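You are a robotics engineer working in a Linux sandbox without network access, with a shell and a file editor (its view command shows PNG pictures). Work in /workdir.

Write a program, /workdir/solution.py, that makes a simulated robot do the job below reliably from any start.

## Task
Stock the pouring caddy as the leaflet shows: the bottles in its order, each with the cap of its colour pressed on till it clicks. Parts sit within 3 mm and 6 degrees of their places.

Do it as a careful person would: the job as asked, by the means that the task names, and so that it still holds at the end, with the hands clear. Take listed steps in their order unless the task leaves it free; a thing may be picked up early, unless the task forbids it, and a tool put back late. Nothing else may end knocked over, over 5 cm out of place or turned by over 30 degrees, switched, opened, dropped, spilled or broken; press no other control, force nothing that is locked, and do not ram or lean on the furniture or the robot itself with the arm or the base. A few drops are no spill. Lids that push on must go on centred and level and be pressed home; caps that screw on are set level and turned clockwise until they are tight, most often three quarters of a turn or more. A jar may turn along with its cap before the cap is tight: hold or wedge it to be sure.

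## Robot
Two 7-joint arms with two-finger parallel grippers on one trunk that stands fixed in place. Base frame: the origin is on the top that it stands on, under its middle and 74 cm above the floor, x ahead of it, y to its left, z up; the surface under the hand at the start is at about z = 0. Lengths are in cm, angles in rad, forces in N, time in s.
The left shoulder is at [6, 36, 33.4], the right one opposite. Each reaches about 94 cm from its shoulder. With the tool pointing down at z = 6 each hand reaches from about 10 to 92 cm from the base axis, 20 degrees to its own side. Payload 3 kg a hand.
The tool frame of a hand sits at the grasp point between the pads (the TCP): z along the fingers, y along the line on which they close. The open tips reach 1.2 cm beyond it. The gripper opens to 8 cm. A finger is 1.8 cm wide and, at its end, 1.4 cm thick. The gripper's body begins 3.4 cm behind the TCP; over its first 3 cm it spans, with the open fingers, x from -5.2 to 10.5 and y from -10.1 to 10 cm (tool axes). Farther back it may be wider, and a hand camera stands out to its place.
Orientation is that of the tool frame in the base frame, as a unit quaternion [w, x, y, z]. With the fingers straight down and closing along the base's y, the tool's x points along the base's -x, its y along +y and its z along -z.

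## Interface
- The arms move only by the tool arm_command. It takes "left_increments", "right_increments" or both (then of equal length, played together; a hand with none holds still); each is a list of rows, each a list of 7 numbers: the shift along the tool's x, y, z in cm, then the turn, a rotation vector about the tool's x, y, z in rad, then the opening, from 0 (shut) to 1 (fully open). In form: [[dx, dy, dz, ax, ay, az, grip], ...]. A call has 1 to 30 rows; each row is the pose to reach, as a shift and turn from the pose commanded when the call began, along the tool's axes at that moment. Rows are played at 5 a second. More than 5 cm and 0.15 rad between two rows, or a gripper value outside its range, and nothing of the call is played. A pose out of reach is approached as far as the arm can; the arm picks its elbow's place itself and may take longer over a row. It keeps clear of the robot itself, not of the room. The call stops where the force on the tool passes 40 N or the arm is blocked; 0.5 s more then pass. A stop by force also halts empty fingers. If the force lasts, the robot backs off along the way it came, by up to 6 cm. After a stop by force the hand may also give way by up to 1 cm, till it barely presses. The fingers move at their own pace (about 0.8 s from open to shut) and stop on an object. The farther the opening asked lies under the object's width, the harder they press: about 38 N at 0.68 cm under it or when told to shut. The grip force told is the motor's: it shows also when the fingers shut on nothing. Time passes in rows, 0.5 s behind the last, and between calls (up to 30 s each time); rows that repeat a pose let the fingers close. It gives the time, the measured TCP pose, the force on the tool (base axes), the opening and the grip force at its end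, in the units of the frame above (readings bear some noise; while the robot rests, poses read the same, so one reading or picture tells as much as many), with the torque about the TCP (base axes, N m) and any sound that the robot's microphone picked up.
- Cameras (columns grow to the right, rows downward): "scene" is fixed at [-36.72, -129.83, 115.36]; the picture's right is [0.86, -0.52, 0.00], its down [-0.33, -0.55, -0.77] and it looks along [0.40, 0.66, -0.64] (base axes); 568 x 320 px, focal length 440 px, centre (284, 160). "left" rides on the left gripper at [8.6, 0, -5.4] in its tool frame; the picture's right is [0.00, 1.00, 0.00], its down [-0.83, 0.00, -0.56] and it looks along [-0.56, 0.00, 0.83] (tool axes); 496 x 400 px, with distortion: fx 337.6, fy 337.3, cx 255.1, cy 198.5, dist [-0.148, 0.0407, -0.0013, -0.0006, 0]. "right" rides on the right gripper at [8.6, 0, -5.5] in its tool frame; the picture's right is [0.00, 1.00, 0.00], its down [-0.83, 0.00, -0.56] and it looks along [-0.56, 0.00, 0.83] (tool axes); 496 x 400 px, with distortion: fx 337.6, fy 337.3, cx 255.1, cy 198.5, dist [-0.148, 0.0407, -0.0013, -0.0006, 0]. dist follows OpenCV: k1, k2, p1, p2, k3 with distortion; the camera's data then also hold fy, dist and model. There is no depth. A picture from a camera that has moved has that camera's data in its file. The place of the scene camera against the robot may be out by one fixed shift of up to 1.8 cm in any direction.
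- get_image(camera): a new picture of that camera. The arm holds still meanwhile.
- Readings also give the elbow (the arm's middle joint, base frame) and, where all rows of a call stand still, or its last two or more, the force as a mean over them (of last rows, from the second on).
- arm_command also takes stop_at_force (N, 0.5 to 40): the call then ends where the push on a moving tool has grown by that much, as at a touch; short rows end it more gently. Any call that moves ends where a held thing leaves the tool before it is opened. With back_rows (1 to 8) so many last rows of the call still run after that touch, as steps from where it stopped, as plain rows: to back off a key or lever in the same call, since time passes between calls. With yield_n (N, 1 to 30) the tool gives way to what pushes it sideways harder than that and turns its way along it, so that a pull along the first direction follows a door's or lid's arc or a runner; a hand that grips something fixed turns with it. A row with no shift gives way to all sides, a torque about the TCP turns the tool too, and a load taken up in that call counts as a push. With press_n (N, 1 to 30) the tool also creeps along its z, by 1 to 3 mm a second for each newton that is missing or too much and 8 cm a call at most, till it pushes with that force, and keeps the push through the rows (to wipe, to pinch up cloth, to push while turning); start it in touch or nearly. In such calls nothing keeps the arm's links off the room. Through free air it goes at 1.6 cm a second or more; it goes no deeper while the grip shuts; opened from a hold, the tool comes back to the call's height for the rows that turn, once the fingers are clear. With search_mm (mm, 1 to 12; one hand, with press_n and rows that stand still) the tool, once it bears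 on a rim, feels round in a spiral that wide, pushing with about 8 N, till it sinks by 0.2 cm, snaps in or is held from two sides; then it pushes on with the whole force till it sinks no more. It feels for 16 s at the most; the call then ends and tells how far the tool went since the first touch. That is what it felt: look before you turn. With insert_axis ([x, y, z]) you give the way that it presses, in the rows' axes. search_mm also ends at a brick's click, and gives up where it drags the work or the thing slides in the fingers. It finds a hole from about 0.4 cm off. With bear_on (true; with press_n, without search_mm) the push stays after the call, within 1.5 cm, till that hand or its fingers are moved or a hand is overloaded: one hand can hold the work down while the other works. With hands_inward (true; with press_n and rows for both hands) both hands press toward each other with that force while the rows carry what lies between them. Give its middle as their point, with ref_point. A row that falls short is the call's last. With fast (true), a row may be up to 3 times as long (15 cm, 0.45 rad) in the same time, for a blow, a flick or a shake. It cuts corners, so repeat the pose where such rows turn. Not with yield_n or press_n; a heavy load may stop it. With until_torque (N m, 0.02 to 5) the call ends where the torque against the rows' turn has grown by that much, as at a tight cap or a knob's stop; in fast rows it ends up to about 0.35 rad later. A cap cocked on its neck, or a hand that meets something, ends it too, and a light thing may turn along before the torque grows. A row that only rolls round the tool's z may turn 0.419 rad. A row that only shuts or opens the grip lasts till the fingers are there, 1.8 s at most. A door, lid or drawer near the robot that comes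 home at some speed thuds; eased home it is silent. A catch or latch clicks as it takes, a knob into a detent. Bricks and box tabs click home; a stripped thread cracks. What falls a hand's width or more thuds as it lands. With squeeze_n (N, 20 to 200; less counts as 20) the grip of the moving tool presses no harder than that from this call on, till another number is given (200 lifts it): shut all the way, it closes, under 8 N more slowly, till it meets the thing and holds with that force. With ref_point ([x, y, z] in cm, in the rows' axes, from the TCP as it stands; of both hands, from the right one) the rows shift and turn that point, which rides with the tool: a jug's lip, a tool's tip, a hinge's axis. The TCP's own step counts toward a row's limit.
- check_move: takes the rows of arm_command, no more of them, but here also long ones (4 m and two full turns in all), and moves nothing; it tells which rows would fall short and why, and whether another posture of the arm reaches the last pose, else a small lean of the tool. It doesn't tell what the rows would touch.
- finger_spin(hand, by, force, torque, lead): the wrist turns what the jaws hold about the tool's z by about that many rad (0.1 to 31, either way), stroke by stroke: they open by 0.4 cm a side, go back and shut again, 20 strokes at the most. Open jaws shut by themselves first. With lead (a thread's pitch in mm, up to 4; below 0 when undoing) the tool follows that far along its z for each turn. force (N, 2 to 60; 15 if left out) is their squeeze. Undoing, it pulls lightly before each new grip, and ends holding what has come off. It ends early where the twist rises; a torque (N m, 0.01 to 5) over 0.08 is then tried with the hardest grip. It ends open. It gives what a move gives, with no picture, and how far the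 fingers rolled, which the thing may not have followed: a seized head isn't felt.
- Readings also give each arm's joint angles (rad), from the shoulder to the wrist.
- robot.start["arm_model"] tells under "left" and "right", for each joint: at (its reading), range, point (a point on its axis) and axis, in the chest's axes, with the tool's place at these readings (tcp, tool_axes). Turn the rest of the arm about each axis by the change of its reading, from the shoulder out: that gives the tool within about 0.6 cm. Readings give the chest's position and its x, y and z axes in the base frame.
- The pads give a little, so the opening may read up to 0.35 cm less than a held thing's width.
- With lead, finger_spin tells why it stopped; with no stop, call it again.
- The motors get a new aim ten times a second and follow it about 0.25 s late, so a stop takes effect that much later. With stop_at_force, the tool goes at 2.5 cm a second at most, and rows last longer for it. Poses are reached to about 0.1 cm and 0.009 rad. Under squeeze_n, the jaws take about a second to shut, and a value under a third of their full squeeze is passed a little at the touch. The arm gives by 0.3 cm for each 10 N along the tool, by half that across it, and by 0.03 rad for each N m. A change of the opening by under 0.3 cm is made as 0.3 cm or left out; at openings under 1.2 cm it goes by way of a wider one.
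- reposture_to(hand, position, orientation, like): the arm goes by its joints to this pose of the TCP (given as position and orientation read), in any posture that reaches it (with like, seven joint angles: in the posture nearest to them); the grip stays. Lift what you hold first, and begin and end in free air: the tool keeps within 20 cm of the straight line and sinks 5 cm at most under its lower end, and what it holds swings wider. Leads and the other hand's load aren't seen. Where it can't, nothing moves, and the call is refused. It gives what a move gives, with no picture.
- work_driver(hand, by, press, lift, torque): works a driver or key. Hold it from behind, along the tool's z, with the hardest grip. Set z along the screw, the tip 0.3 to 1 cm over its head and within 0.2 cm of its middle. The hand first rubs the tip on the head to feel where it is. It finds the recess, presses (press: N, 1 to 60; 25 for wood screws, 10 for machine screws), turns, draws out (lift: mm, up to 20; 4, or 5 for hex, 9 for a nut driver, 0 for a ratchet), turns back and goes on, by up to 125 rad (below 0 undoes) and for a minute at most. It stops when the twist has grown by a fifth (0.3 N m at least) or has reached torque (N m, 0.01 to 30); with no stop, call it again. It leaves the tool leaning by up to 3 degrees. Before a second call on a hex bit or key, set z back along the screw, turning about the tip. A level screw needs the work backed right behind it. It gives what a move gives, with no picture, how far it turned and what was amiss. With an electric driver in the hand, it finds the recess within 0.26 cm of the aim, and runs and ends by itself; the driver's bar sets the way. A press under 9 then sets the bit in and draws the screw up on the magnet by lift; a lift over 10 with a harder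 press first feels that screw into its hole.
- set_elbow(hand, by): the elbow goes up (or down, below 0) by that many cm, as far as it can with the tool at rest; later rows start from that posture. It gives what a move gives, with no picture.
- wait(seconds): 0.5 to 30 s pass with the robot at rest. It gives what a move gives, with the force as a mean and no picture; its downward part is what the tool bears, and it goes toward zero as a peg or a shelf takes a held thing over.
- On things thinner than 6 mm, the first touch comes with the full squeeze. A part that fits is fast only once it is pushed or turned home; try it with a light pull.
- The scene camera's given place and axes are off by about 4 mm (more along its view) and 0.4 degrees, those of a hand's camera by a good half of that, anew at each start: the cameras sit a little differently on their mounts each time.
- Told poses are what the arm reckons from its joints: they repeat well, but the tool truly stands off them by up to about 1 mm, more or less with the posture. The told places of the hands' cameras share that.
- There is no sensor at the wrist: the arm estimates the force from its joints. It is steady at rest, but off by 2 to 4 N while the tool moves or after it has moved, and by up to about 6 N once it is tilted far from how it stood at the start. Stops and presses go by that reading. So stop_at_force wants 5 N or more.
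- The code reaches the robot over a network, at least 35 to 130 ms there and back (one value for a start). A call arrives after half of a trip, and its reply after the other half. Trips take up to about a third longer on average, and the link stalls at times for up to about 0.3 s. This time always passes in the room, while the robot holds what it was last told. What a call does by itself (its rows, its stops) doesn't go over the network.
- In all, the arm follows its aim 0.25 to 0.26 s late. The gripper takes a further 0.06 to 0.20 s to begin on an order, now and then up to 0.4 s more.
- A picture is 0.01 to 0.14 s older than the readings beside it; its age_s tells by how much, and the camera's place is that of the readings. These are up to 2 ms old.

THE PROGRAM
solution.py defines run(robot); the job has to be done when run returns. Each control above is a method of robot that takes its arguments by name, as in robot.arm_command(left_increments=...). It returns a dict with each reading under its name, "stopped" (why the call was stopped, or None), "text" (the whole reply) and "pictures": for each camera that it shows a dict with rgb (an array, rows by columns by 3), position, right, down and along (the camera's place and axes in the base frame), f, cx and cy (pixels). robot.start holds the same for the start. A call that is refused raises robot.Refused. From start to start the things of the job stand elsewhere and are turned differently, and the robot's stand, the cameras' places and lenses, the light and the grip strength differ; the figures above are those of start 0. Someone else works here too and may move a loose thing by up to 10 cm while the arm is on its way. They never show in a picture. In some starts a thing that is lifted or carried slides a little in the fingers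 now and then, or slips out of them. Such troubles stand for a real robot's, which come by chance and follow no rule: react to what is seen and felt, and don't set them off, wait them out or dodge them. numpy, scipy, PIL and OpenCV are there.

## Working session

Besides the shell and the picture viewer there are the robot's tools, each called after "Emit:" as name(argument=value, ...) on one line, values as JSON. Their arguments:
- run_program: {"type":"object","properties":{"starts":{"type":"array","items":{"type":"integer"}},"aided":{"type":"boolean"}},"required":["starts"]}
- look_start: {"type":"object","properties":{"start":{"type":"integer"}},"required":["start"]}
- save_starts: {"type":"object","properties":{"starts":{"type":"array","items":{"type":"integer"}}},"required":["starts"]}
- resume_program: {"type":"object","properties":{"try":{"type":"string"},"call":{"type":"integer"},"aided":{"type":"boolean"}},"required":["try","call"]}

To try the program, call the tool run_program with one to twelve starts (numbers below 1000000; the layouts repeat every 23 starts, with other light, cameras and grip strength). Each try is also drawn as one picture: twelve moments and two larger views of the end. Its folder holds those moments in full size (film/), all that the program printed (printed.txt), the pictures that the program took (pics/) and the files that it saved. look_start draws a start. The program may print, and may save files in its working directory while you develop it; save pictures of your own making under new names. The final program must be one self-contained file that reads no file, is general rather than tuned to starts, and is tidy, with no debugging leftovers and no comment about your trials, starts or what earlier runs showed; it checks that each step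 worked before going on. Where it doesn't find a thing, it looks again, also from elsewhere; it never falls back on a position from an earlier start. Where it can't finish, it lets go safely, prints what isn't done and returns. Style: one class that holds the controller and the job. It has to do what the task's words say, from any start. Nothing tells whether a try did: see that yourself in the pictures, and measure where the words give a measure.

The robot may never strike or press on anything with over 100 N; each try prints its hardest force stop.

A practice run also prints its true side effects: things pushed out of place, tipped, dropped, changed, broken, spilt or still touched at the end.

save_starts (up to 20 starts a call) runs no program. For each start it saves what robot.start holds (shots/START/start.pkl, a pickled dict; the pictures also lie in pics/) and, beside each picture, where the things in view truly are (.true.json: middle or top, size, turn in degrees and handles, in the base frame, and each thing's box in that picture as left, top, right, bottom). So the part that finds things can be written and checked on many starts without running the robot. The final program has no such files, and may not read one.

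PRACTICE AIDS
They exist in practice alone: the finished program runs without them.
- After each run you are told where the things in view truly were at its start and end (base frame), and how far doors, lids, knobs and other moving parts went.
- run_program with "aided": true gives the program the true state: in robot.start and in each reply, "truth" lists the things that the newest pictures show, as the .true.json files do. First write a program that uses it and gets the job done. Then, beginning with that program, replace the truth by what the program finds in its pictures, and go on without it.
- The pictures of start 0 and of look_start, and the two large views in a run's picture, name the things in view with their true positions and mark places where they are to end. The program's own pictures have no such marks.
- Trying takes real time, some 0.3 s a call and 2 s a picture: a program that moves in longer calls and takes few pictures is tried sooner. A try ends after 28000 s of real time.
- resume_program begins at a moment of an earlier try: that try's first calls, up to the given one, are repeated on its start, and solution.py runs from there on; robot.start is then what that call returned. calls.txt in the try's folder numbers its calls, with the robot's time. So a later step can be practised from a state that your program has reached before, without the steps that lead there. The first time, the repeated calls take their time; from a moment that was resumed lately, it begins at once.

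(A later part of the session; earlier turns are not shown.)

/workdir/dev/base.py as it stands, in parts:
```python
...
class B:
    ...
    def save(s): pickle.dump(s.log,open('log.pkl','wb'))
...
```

```bash
cd /workdir; grep -l "Not done\|Stopped" runs/0{39,40}_start*/printed.txt; sed -n 1925,1948p solution.py; cat > dev/endpics2.py <<'E'
"endpics2.py RUNPREFIX first last : two of the last hand pictures per start"
import sys,glob,re
from PIL import Image, ImageDraw
ds=sorted(glob.glob(f'/workdir/runs/{sys.argv[1]}_start*'),key=lambda d:int(d.split('start')[1]))[int(sys.argv[2]):int(sys.argv[3])]
W,H=496,400
im=Image.new('RGB',(W*4,H*((len(ds)+1)//2)))
for r,d in enumerate(ds):
    fs=sorted(glob.glob(d+'/pics/*.png'),key=lambda f:int(re.match(r'\d+',f.split('/')[-1]).group()))
    fs=[f for f in fs if 'scene' not in f][-2:]
    for c,f in enumerate(fs):
        p=Image.open(f).convert('RGB'); ImageDraw.Draw(p).text((4,4),d.split('_')[-1]+' '+f.split('/')[-1],fill=(255,0,0))
        im.paste(p,((r%2*2+c)*W,r//2*H))
im.save(sys.argv[4])
E
python3 dev/endpics2.py 040 0 6 pics/e0.png; python3 dev/endpics2.py 040 6 11 pics/e1.png; grep -c "not in the fingers\|left the tool" runs/0{39,40}_start*/printed.txt
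```

```text
    def slide_in(self, pose, entry):
        """Lowers the load to that pose; where it meets a rim, it feels for the opening."""
        thing, hand, _ = self.load
        slack = np.clip(entry / 2, 0.4, 0.8)
        if (height := self.lower(pose, 7)) > slack:
            if height > entry - 0.6 > 0 and thing.shape not in PLATES:
                self.play(hand, np.zeros((2, 6)), press_n=8, search_mm=min(4 + 2 * self.misses, 9), insert_axis=(-self.tool(hand)[2, :3]).tolist())
                self.check_load()
            if self.lower(pose, 14) > (slack if entry else 1.4):
                raise Setback(f"the {thing} does not go in")

    def press_on(self):
        """Presses the cap in the fingers down, ever harder, until it clicks."""
        cap, hand, _ = self.load
        for force in (22, 30, 37):
            if "snap" not in self.heard:
                self.glide(hand, shift(z=-1.8) @ self.tool(hand), stride=0.15, stop_at_force=force)
        if "snap" not in self.heard:
            raise Setback(f"the {cap} has not clicked")

    def place(self, put, host):
        """Brings the load down as planned, into the host or onto the table, and lets go."""
        thing, hand, grip = self.load
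runs/039_start186/printed.txt:0
runs/039_start187/printed.txt:1
runs/039_start188/printed.txt:0
runs/039_start189/printed.txt:0
runs/039_start190/printed.txt:1
runs/039_start191/printed.txt:1
runs/039_start192/printed.txt:0
runs/039_start193/printed.txt:5
runs/039_start194/printed.txt:3
runs/039_start195/printed.txt:5
runs/039_start196/printed.txt:0
runs/039_start197/printed.txt:0
runs/040_start198/printed.txt:1
runs/040_start199/printed.txt:0
runs/040_start200/printed.txt:0
runs/040_start201/printed.txt:0
runs/040_start202/printed.txt:2
runs/040_start203/printed.txt:0
runs/040_start204/printed.txt:0
runs/040_start205/printed.txt:1
runs/040_start206/printed.txt:2
runs/040_start207/printed.txt:0
runs/040_start208/printed.txt:3
```

View /workdir/pics/e0.png

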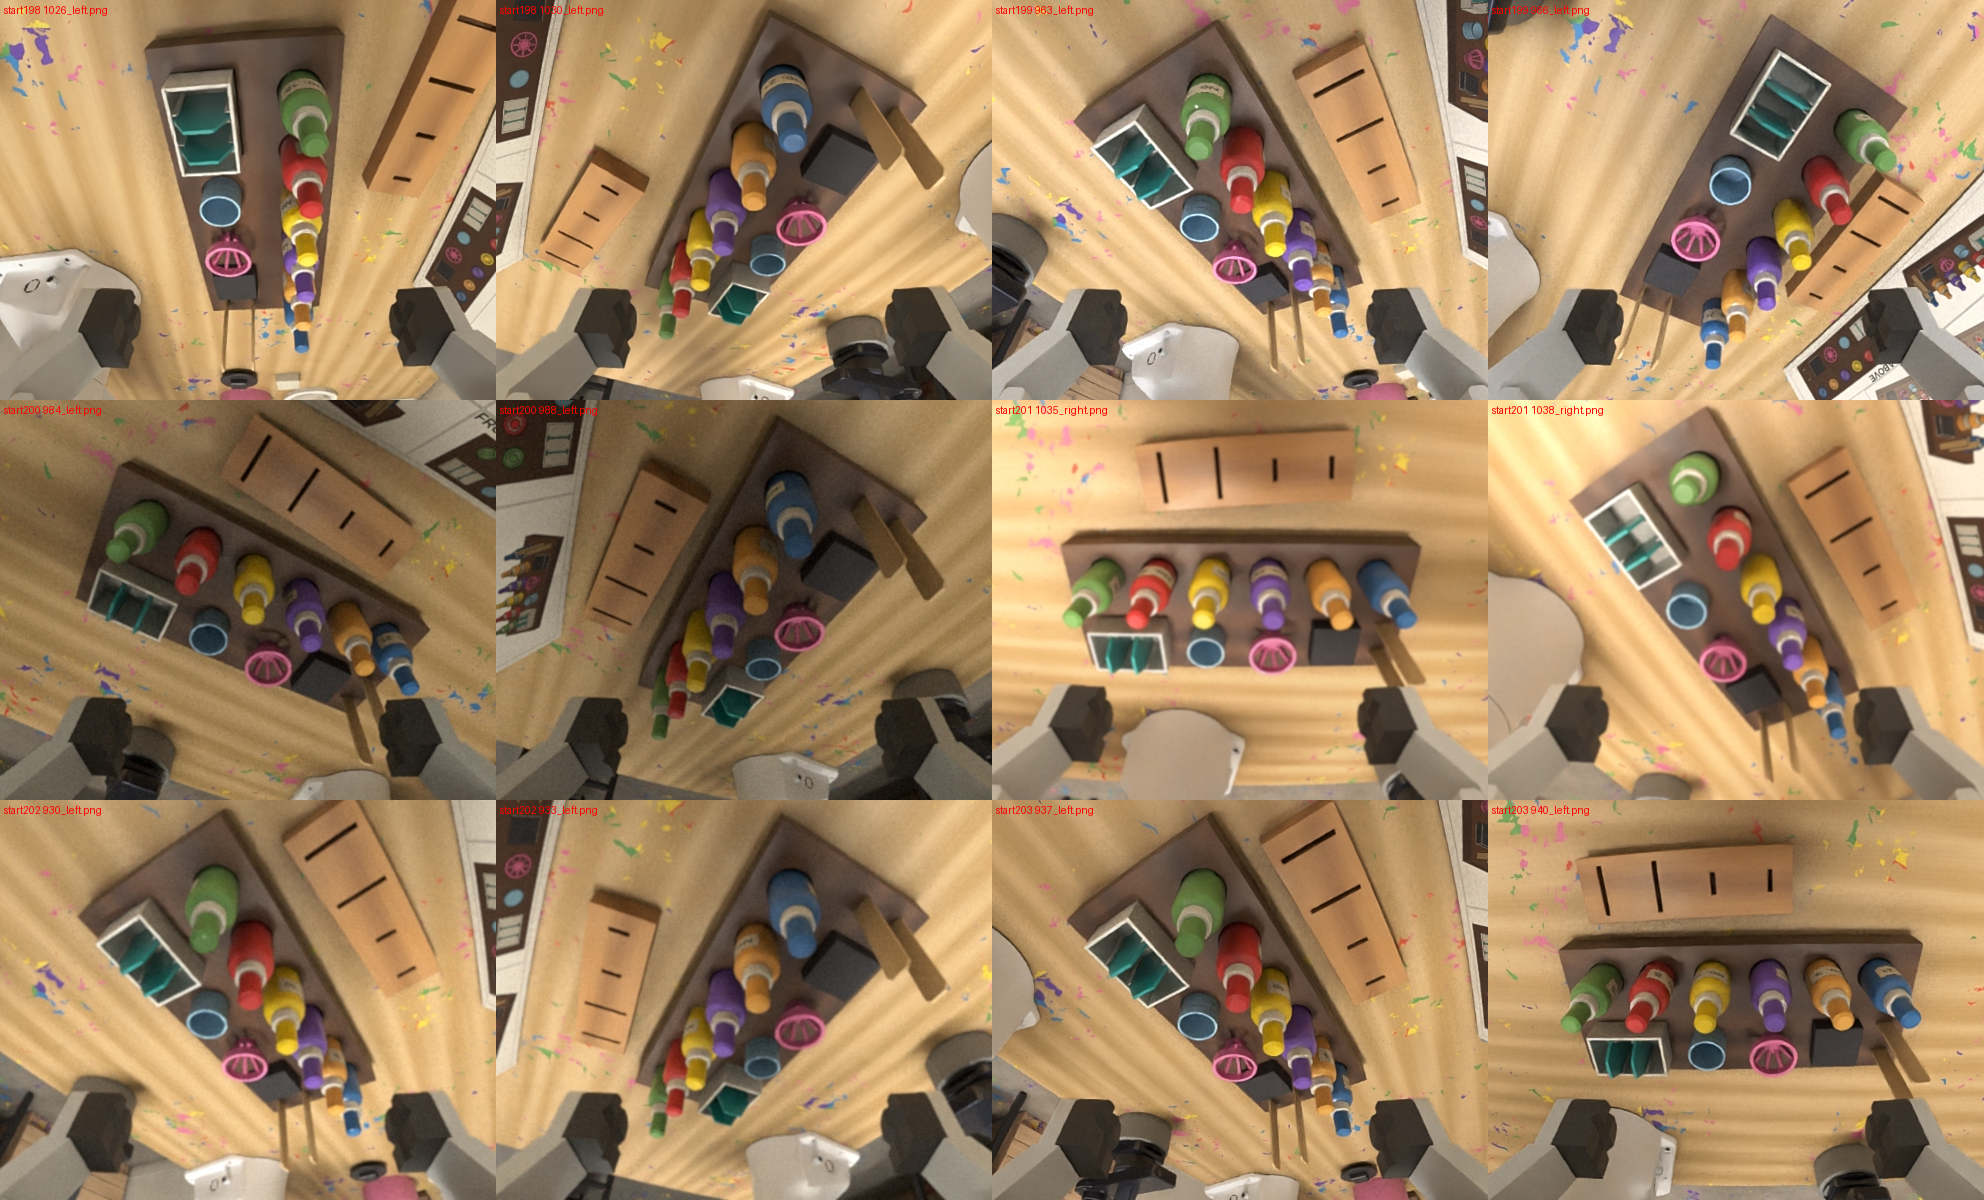

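View /workdir/pics/e1.png

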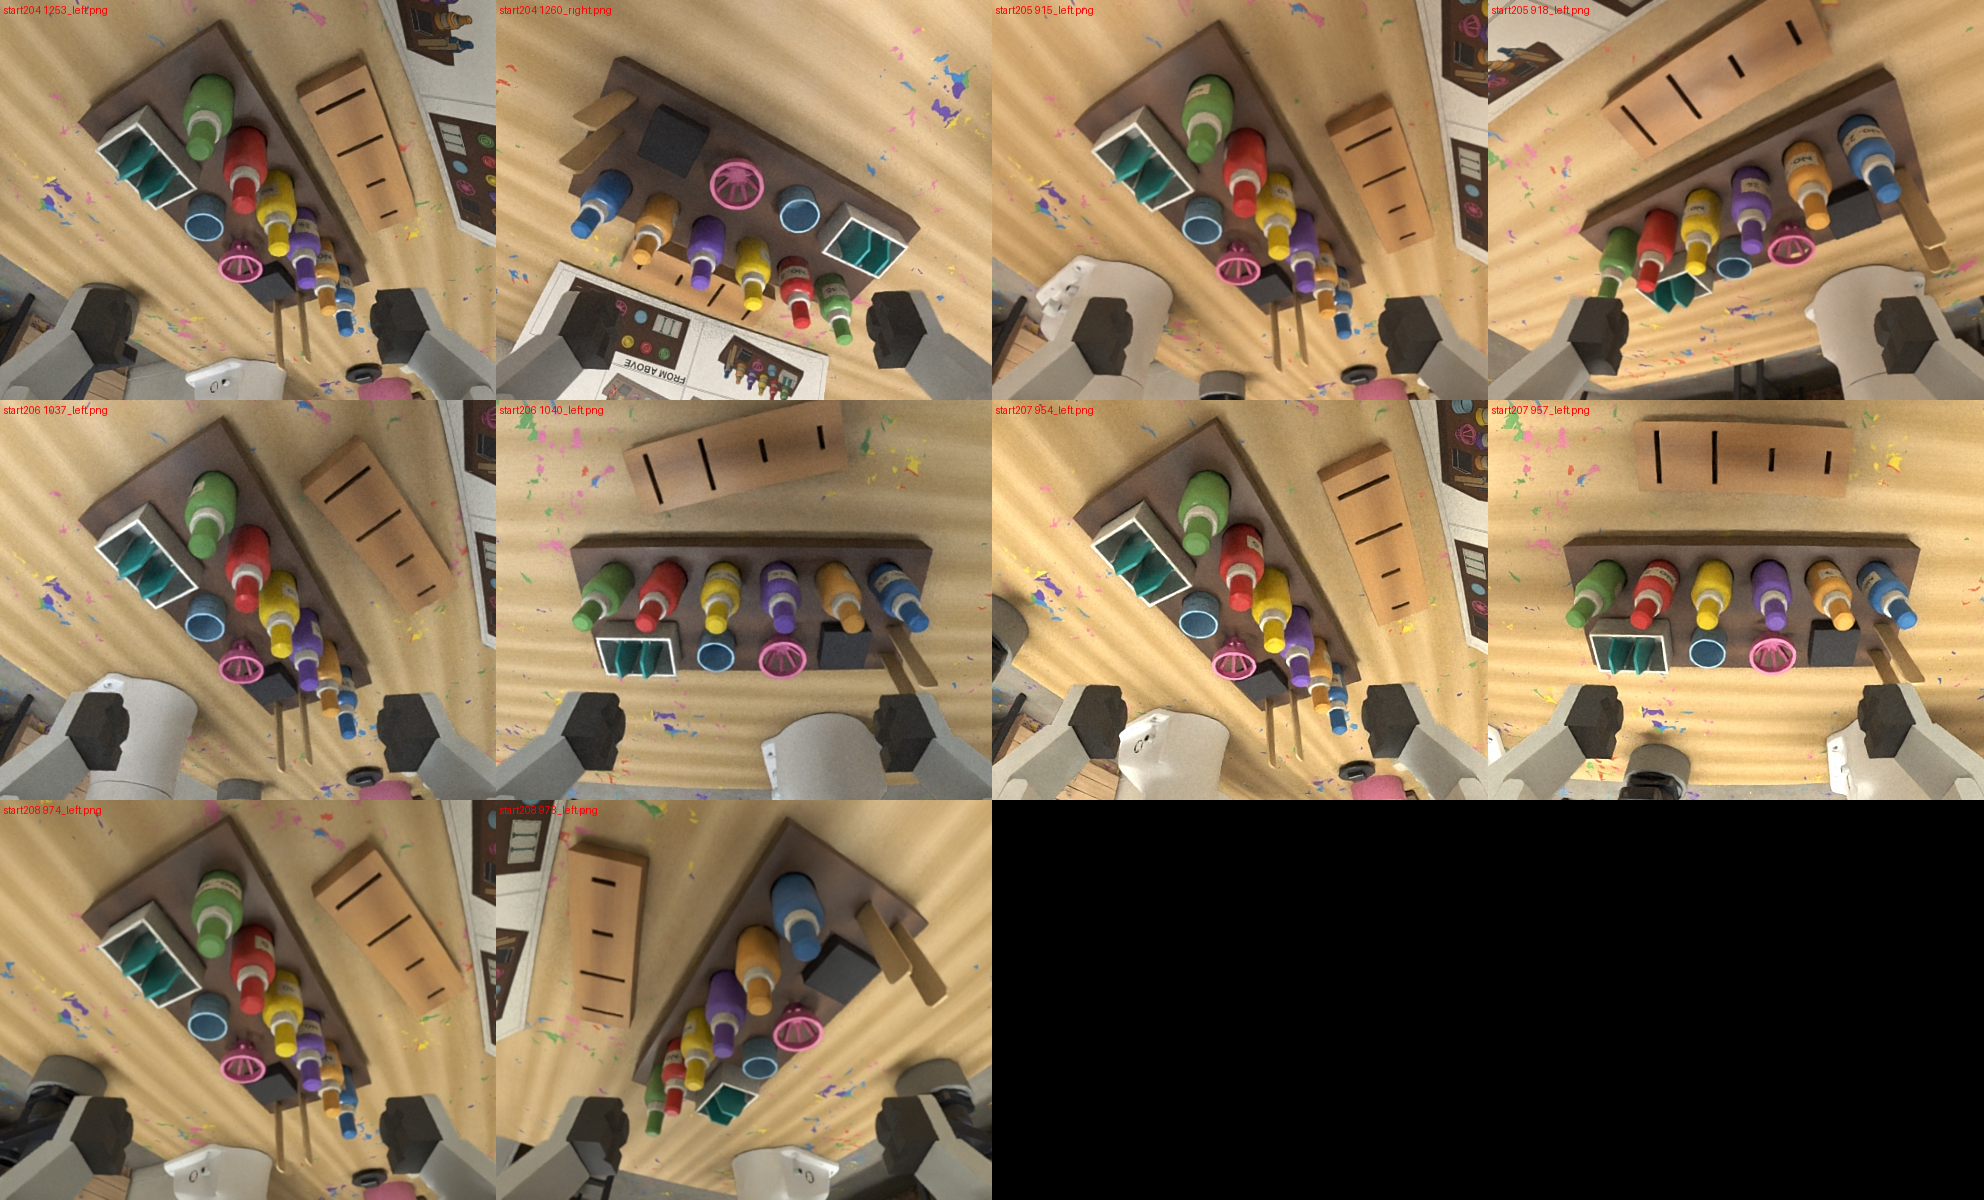

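```bash
cd /workdir && for d in runs/0{39,40}_start*; do cmp -s solution.py $d/solution.py || echo DIFF $d; done; python3 -m py_compile solution.py && echo compiled; grep -l "not in the fingers\|left the tool" runs/0{39,40}_start*/printed.txt | wc -l; grep -l "does not go in" runs/0{39,40}_start*/printed.txt | wc -l; grep -l "stopped in row" runs/0{39,40}_start*/printed.txt; grep -n -i -E "start [0-9]|trial|debug|TODO|earlier run" solution.py; grep -c "^class " solution.py; grep "^class " solution.py
```

```text
compiled
11
8
runs/039_start194/printed.txt
runs/040_start199/printed.txt
6
class Solids:
class Shape:
class Thing:
class Picture:
class Setback(Exception):
class CaddyStocker:
```

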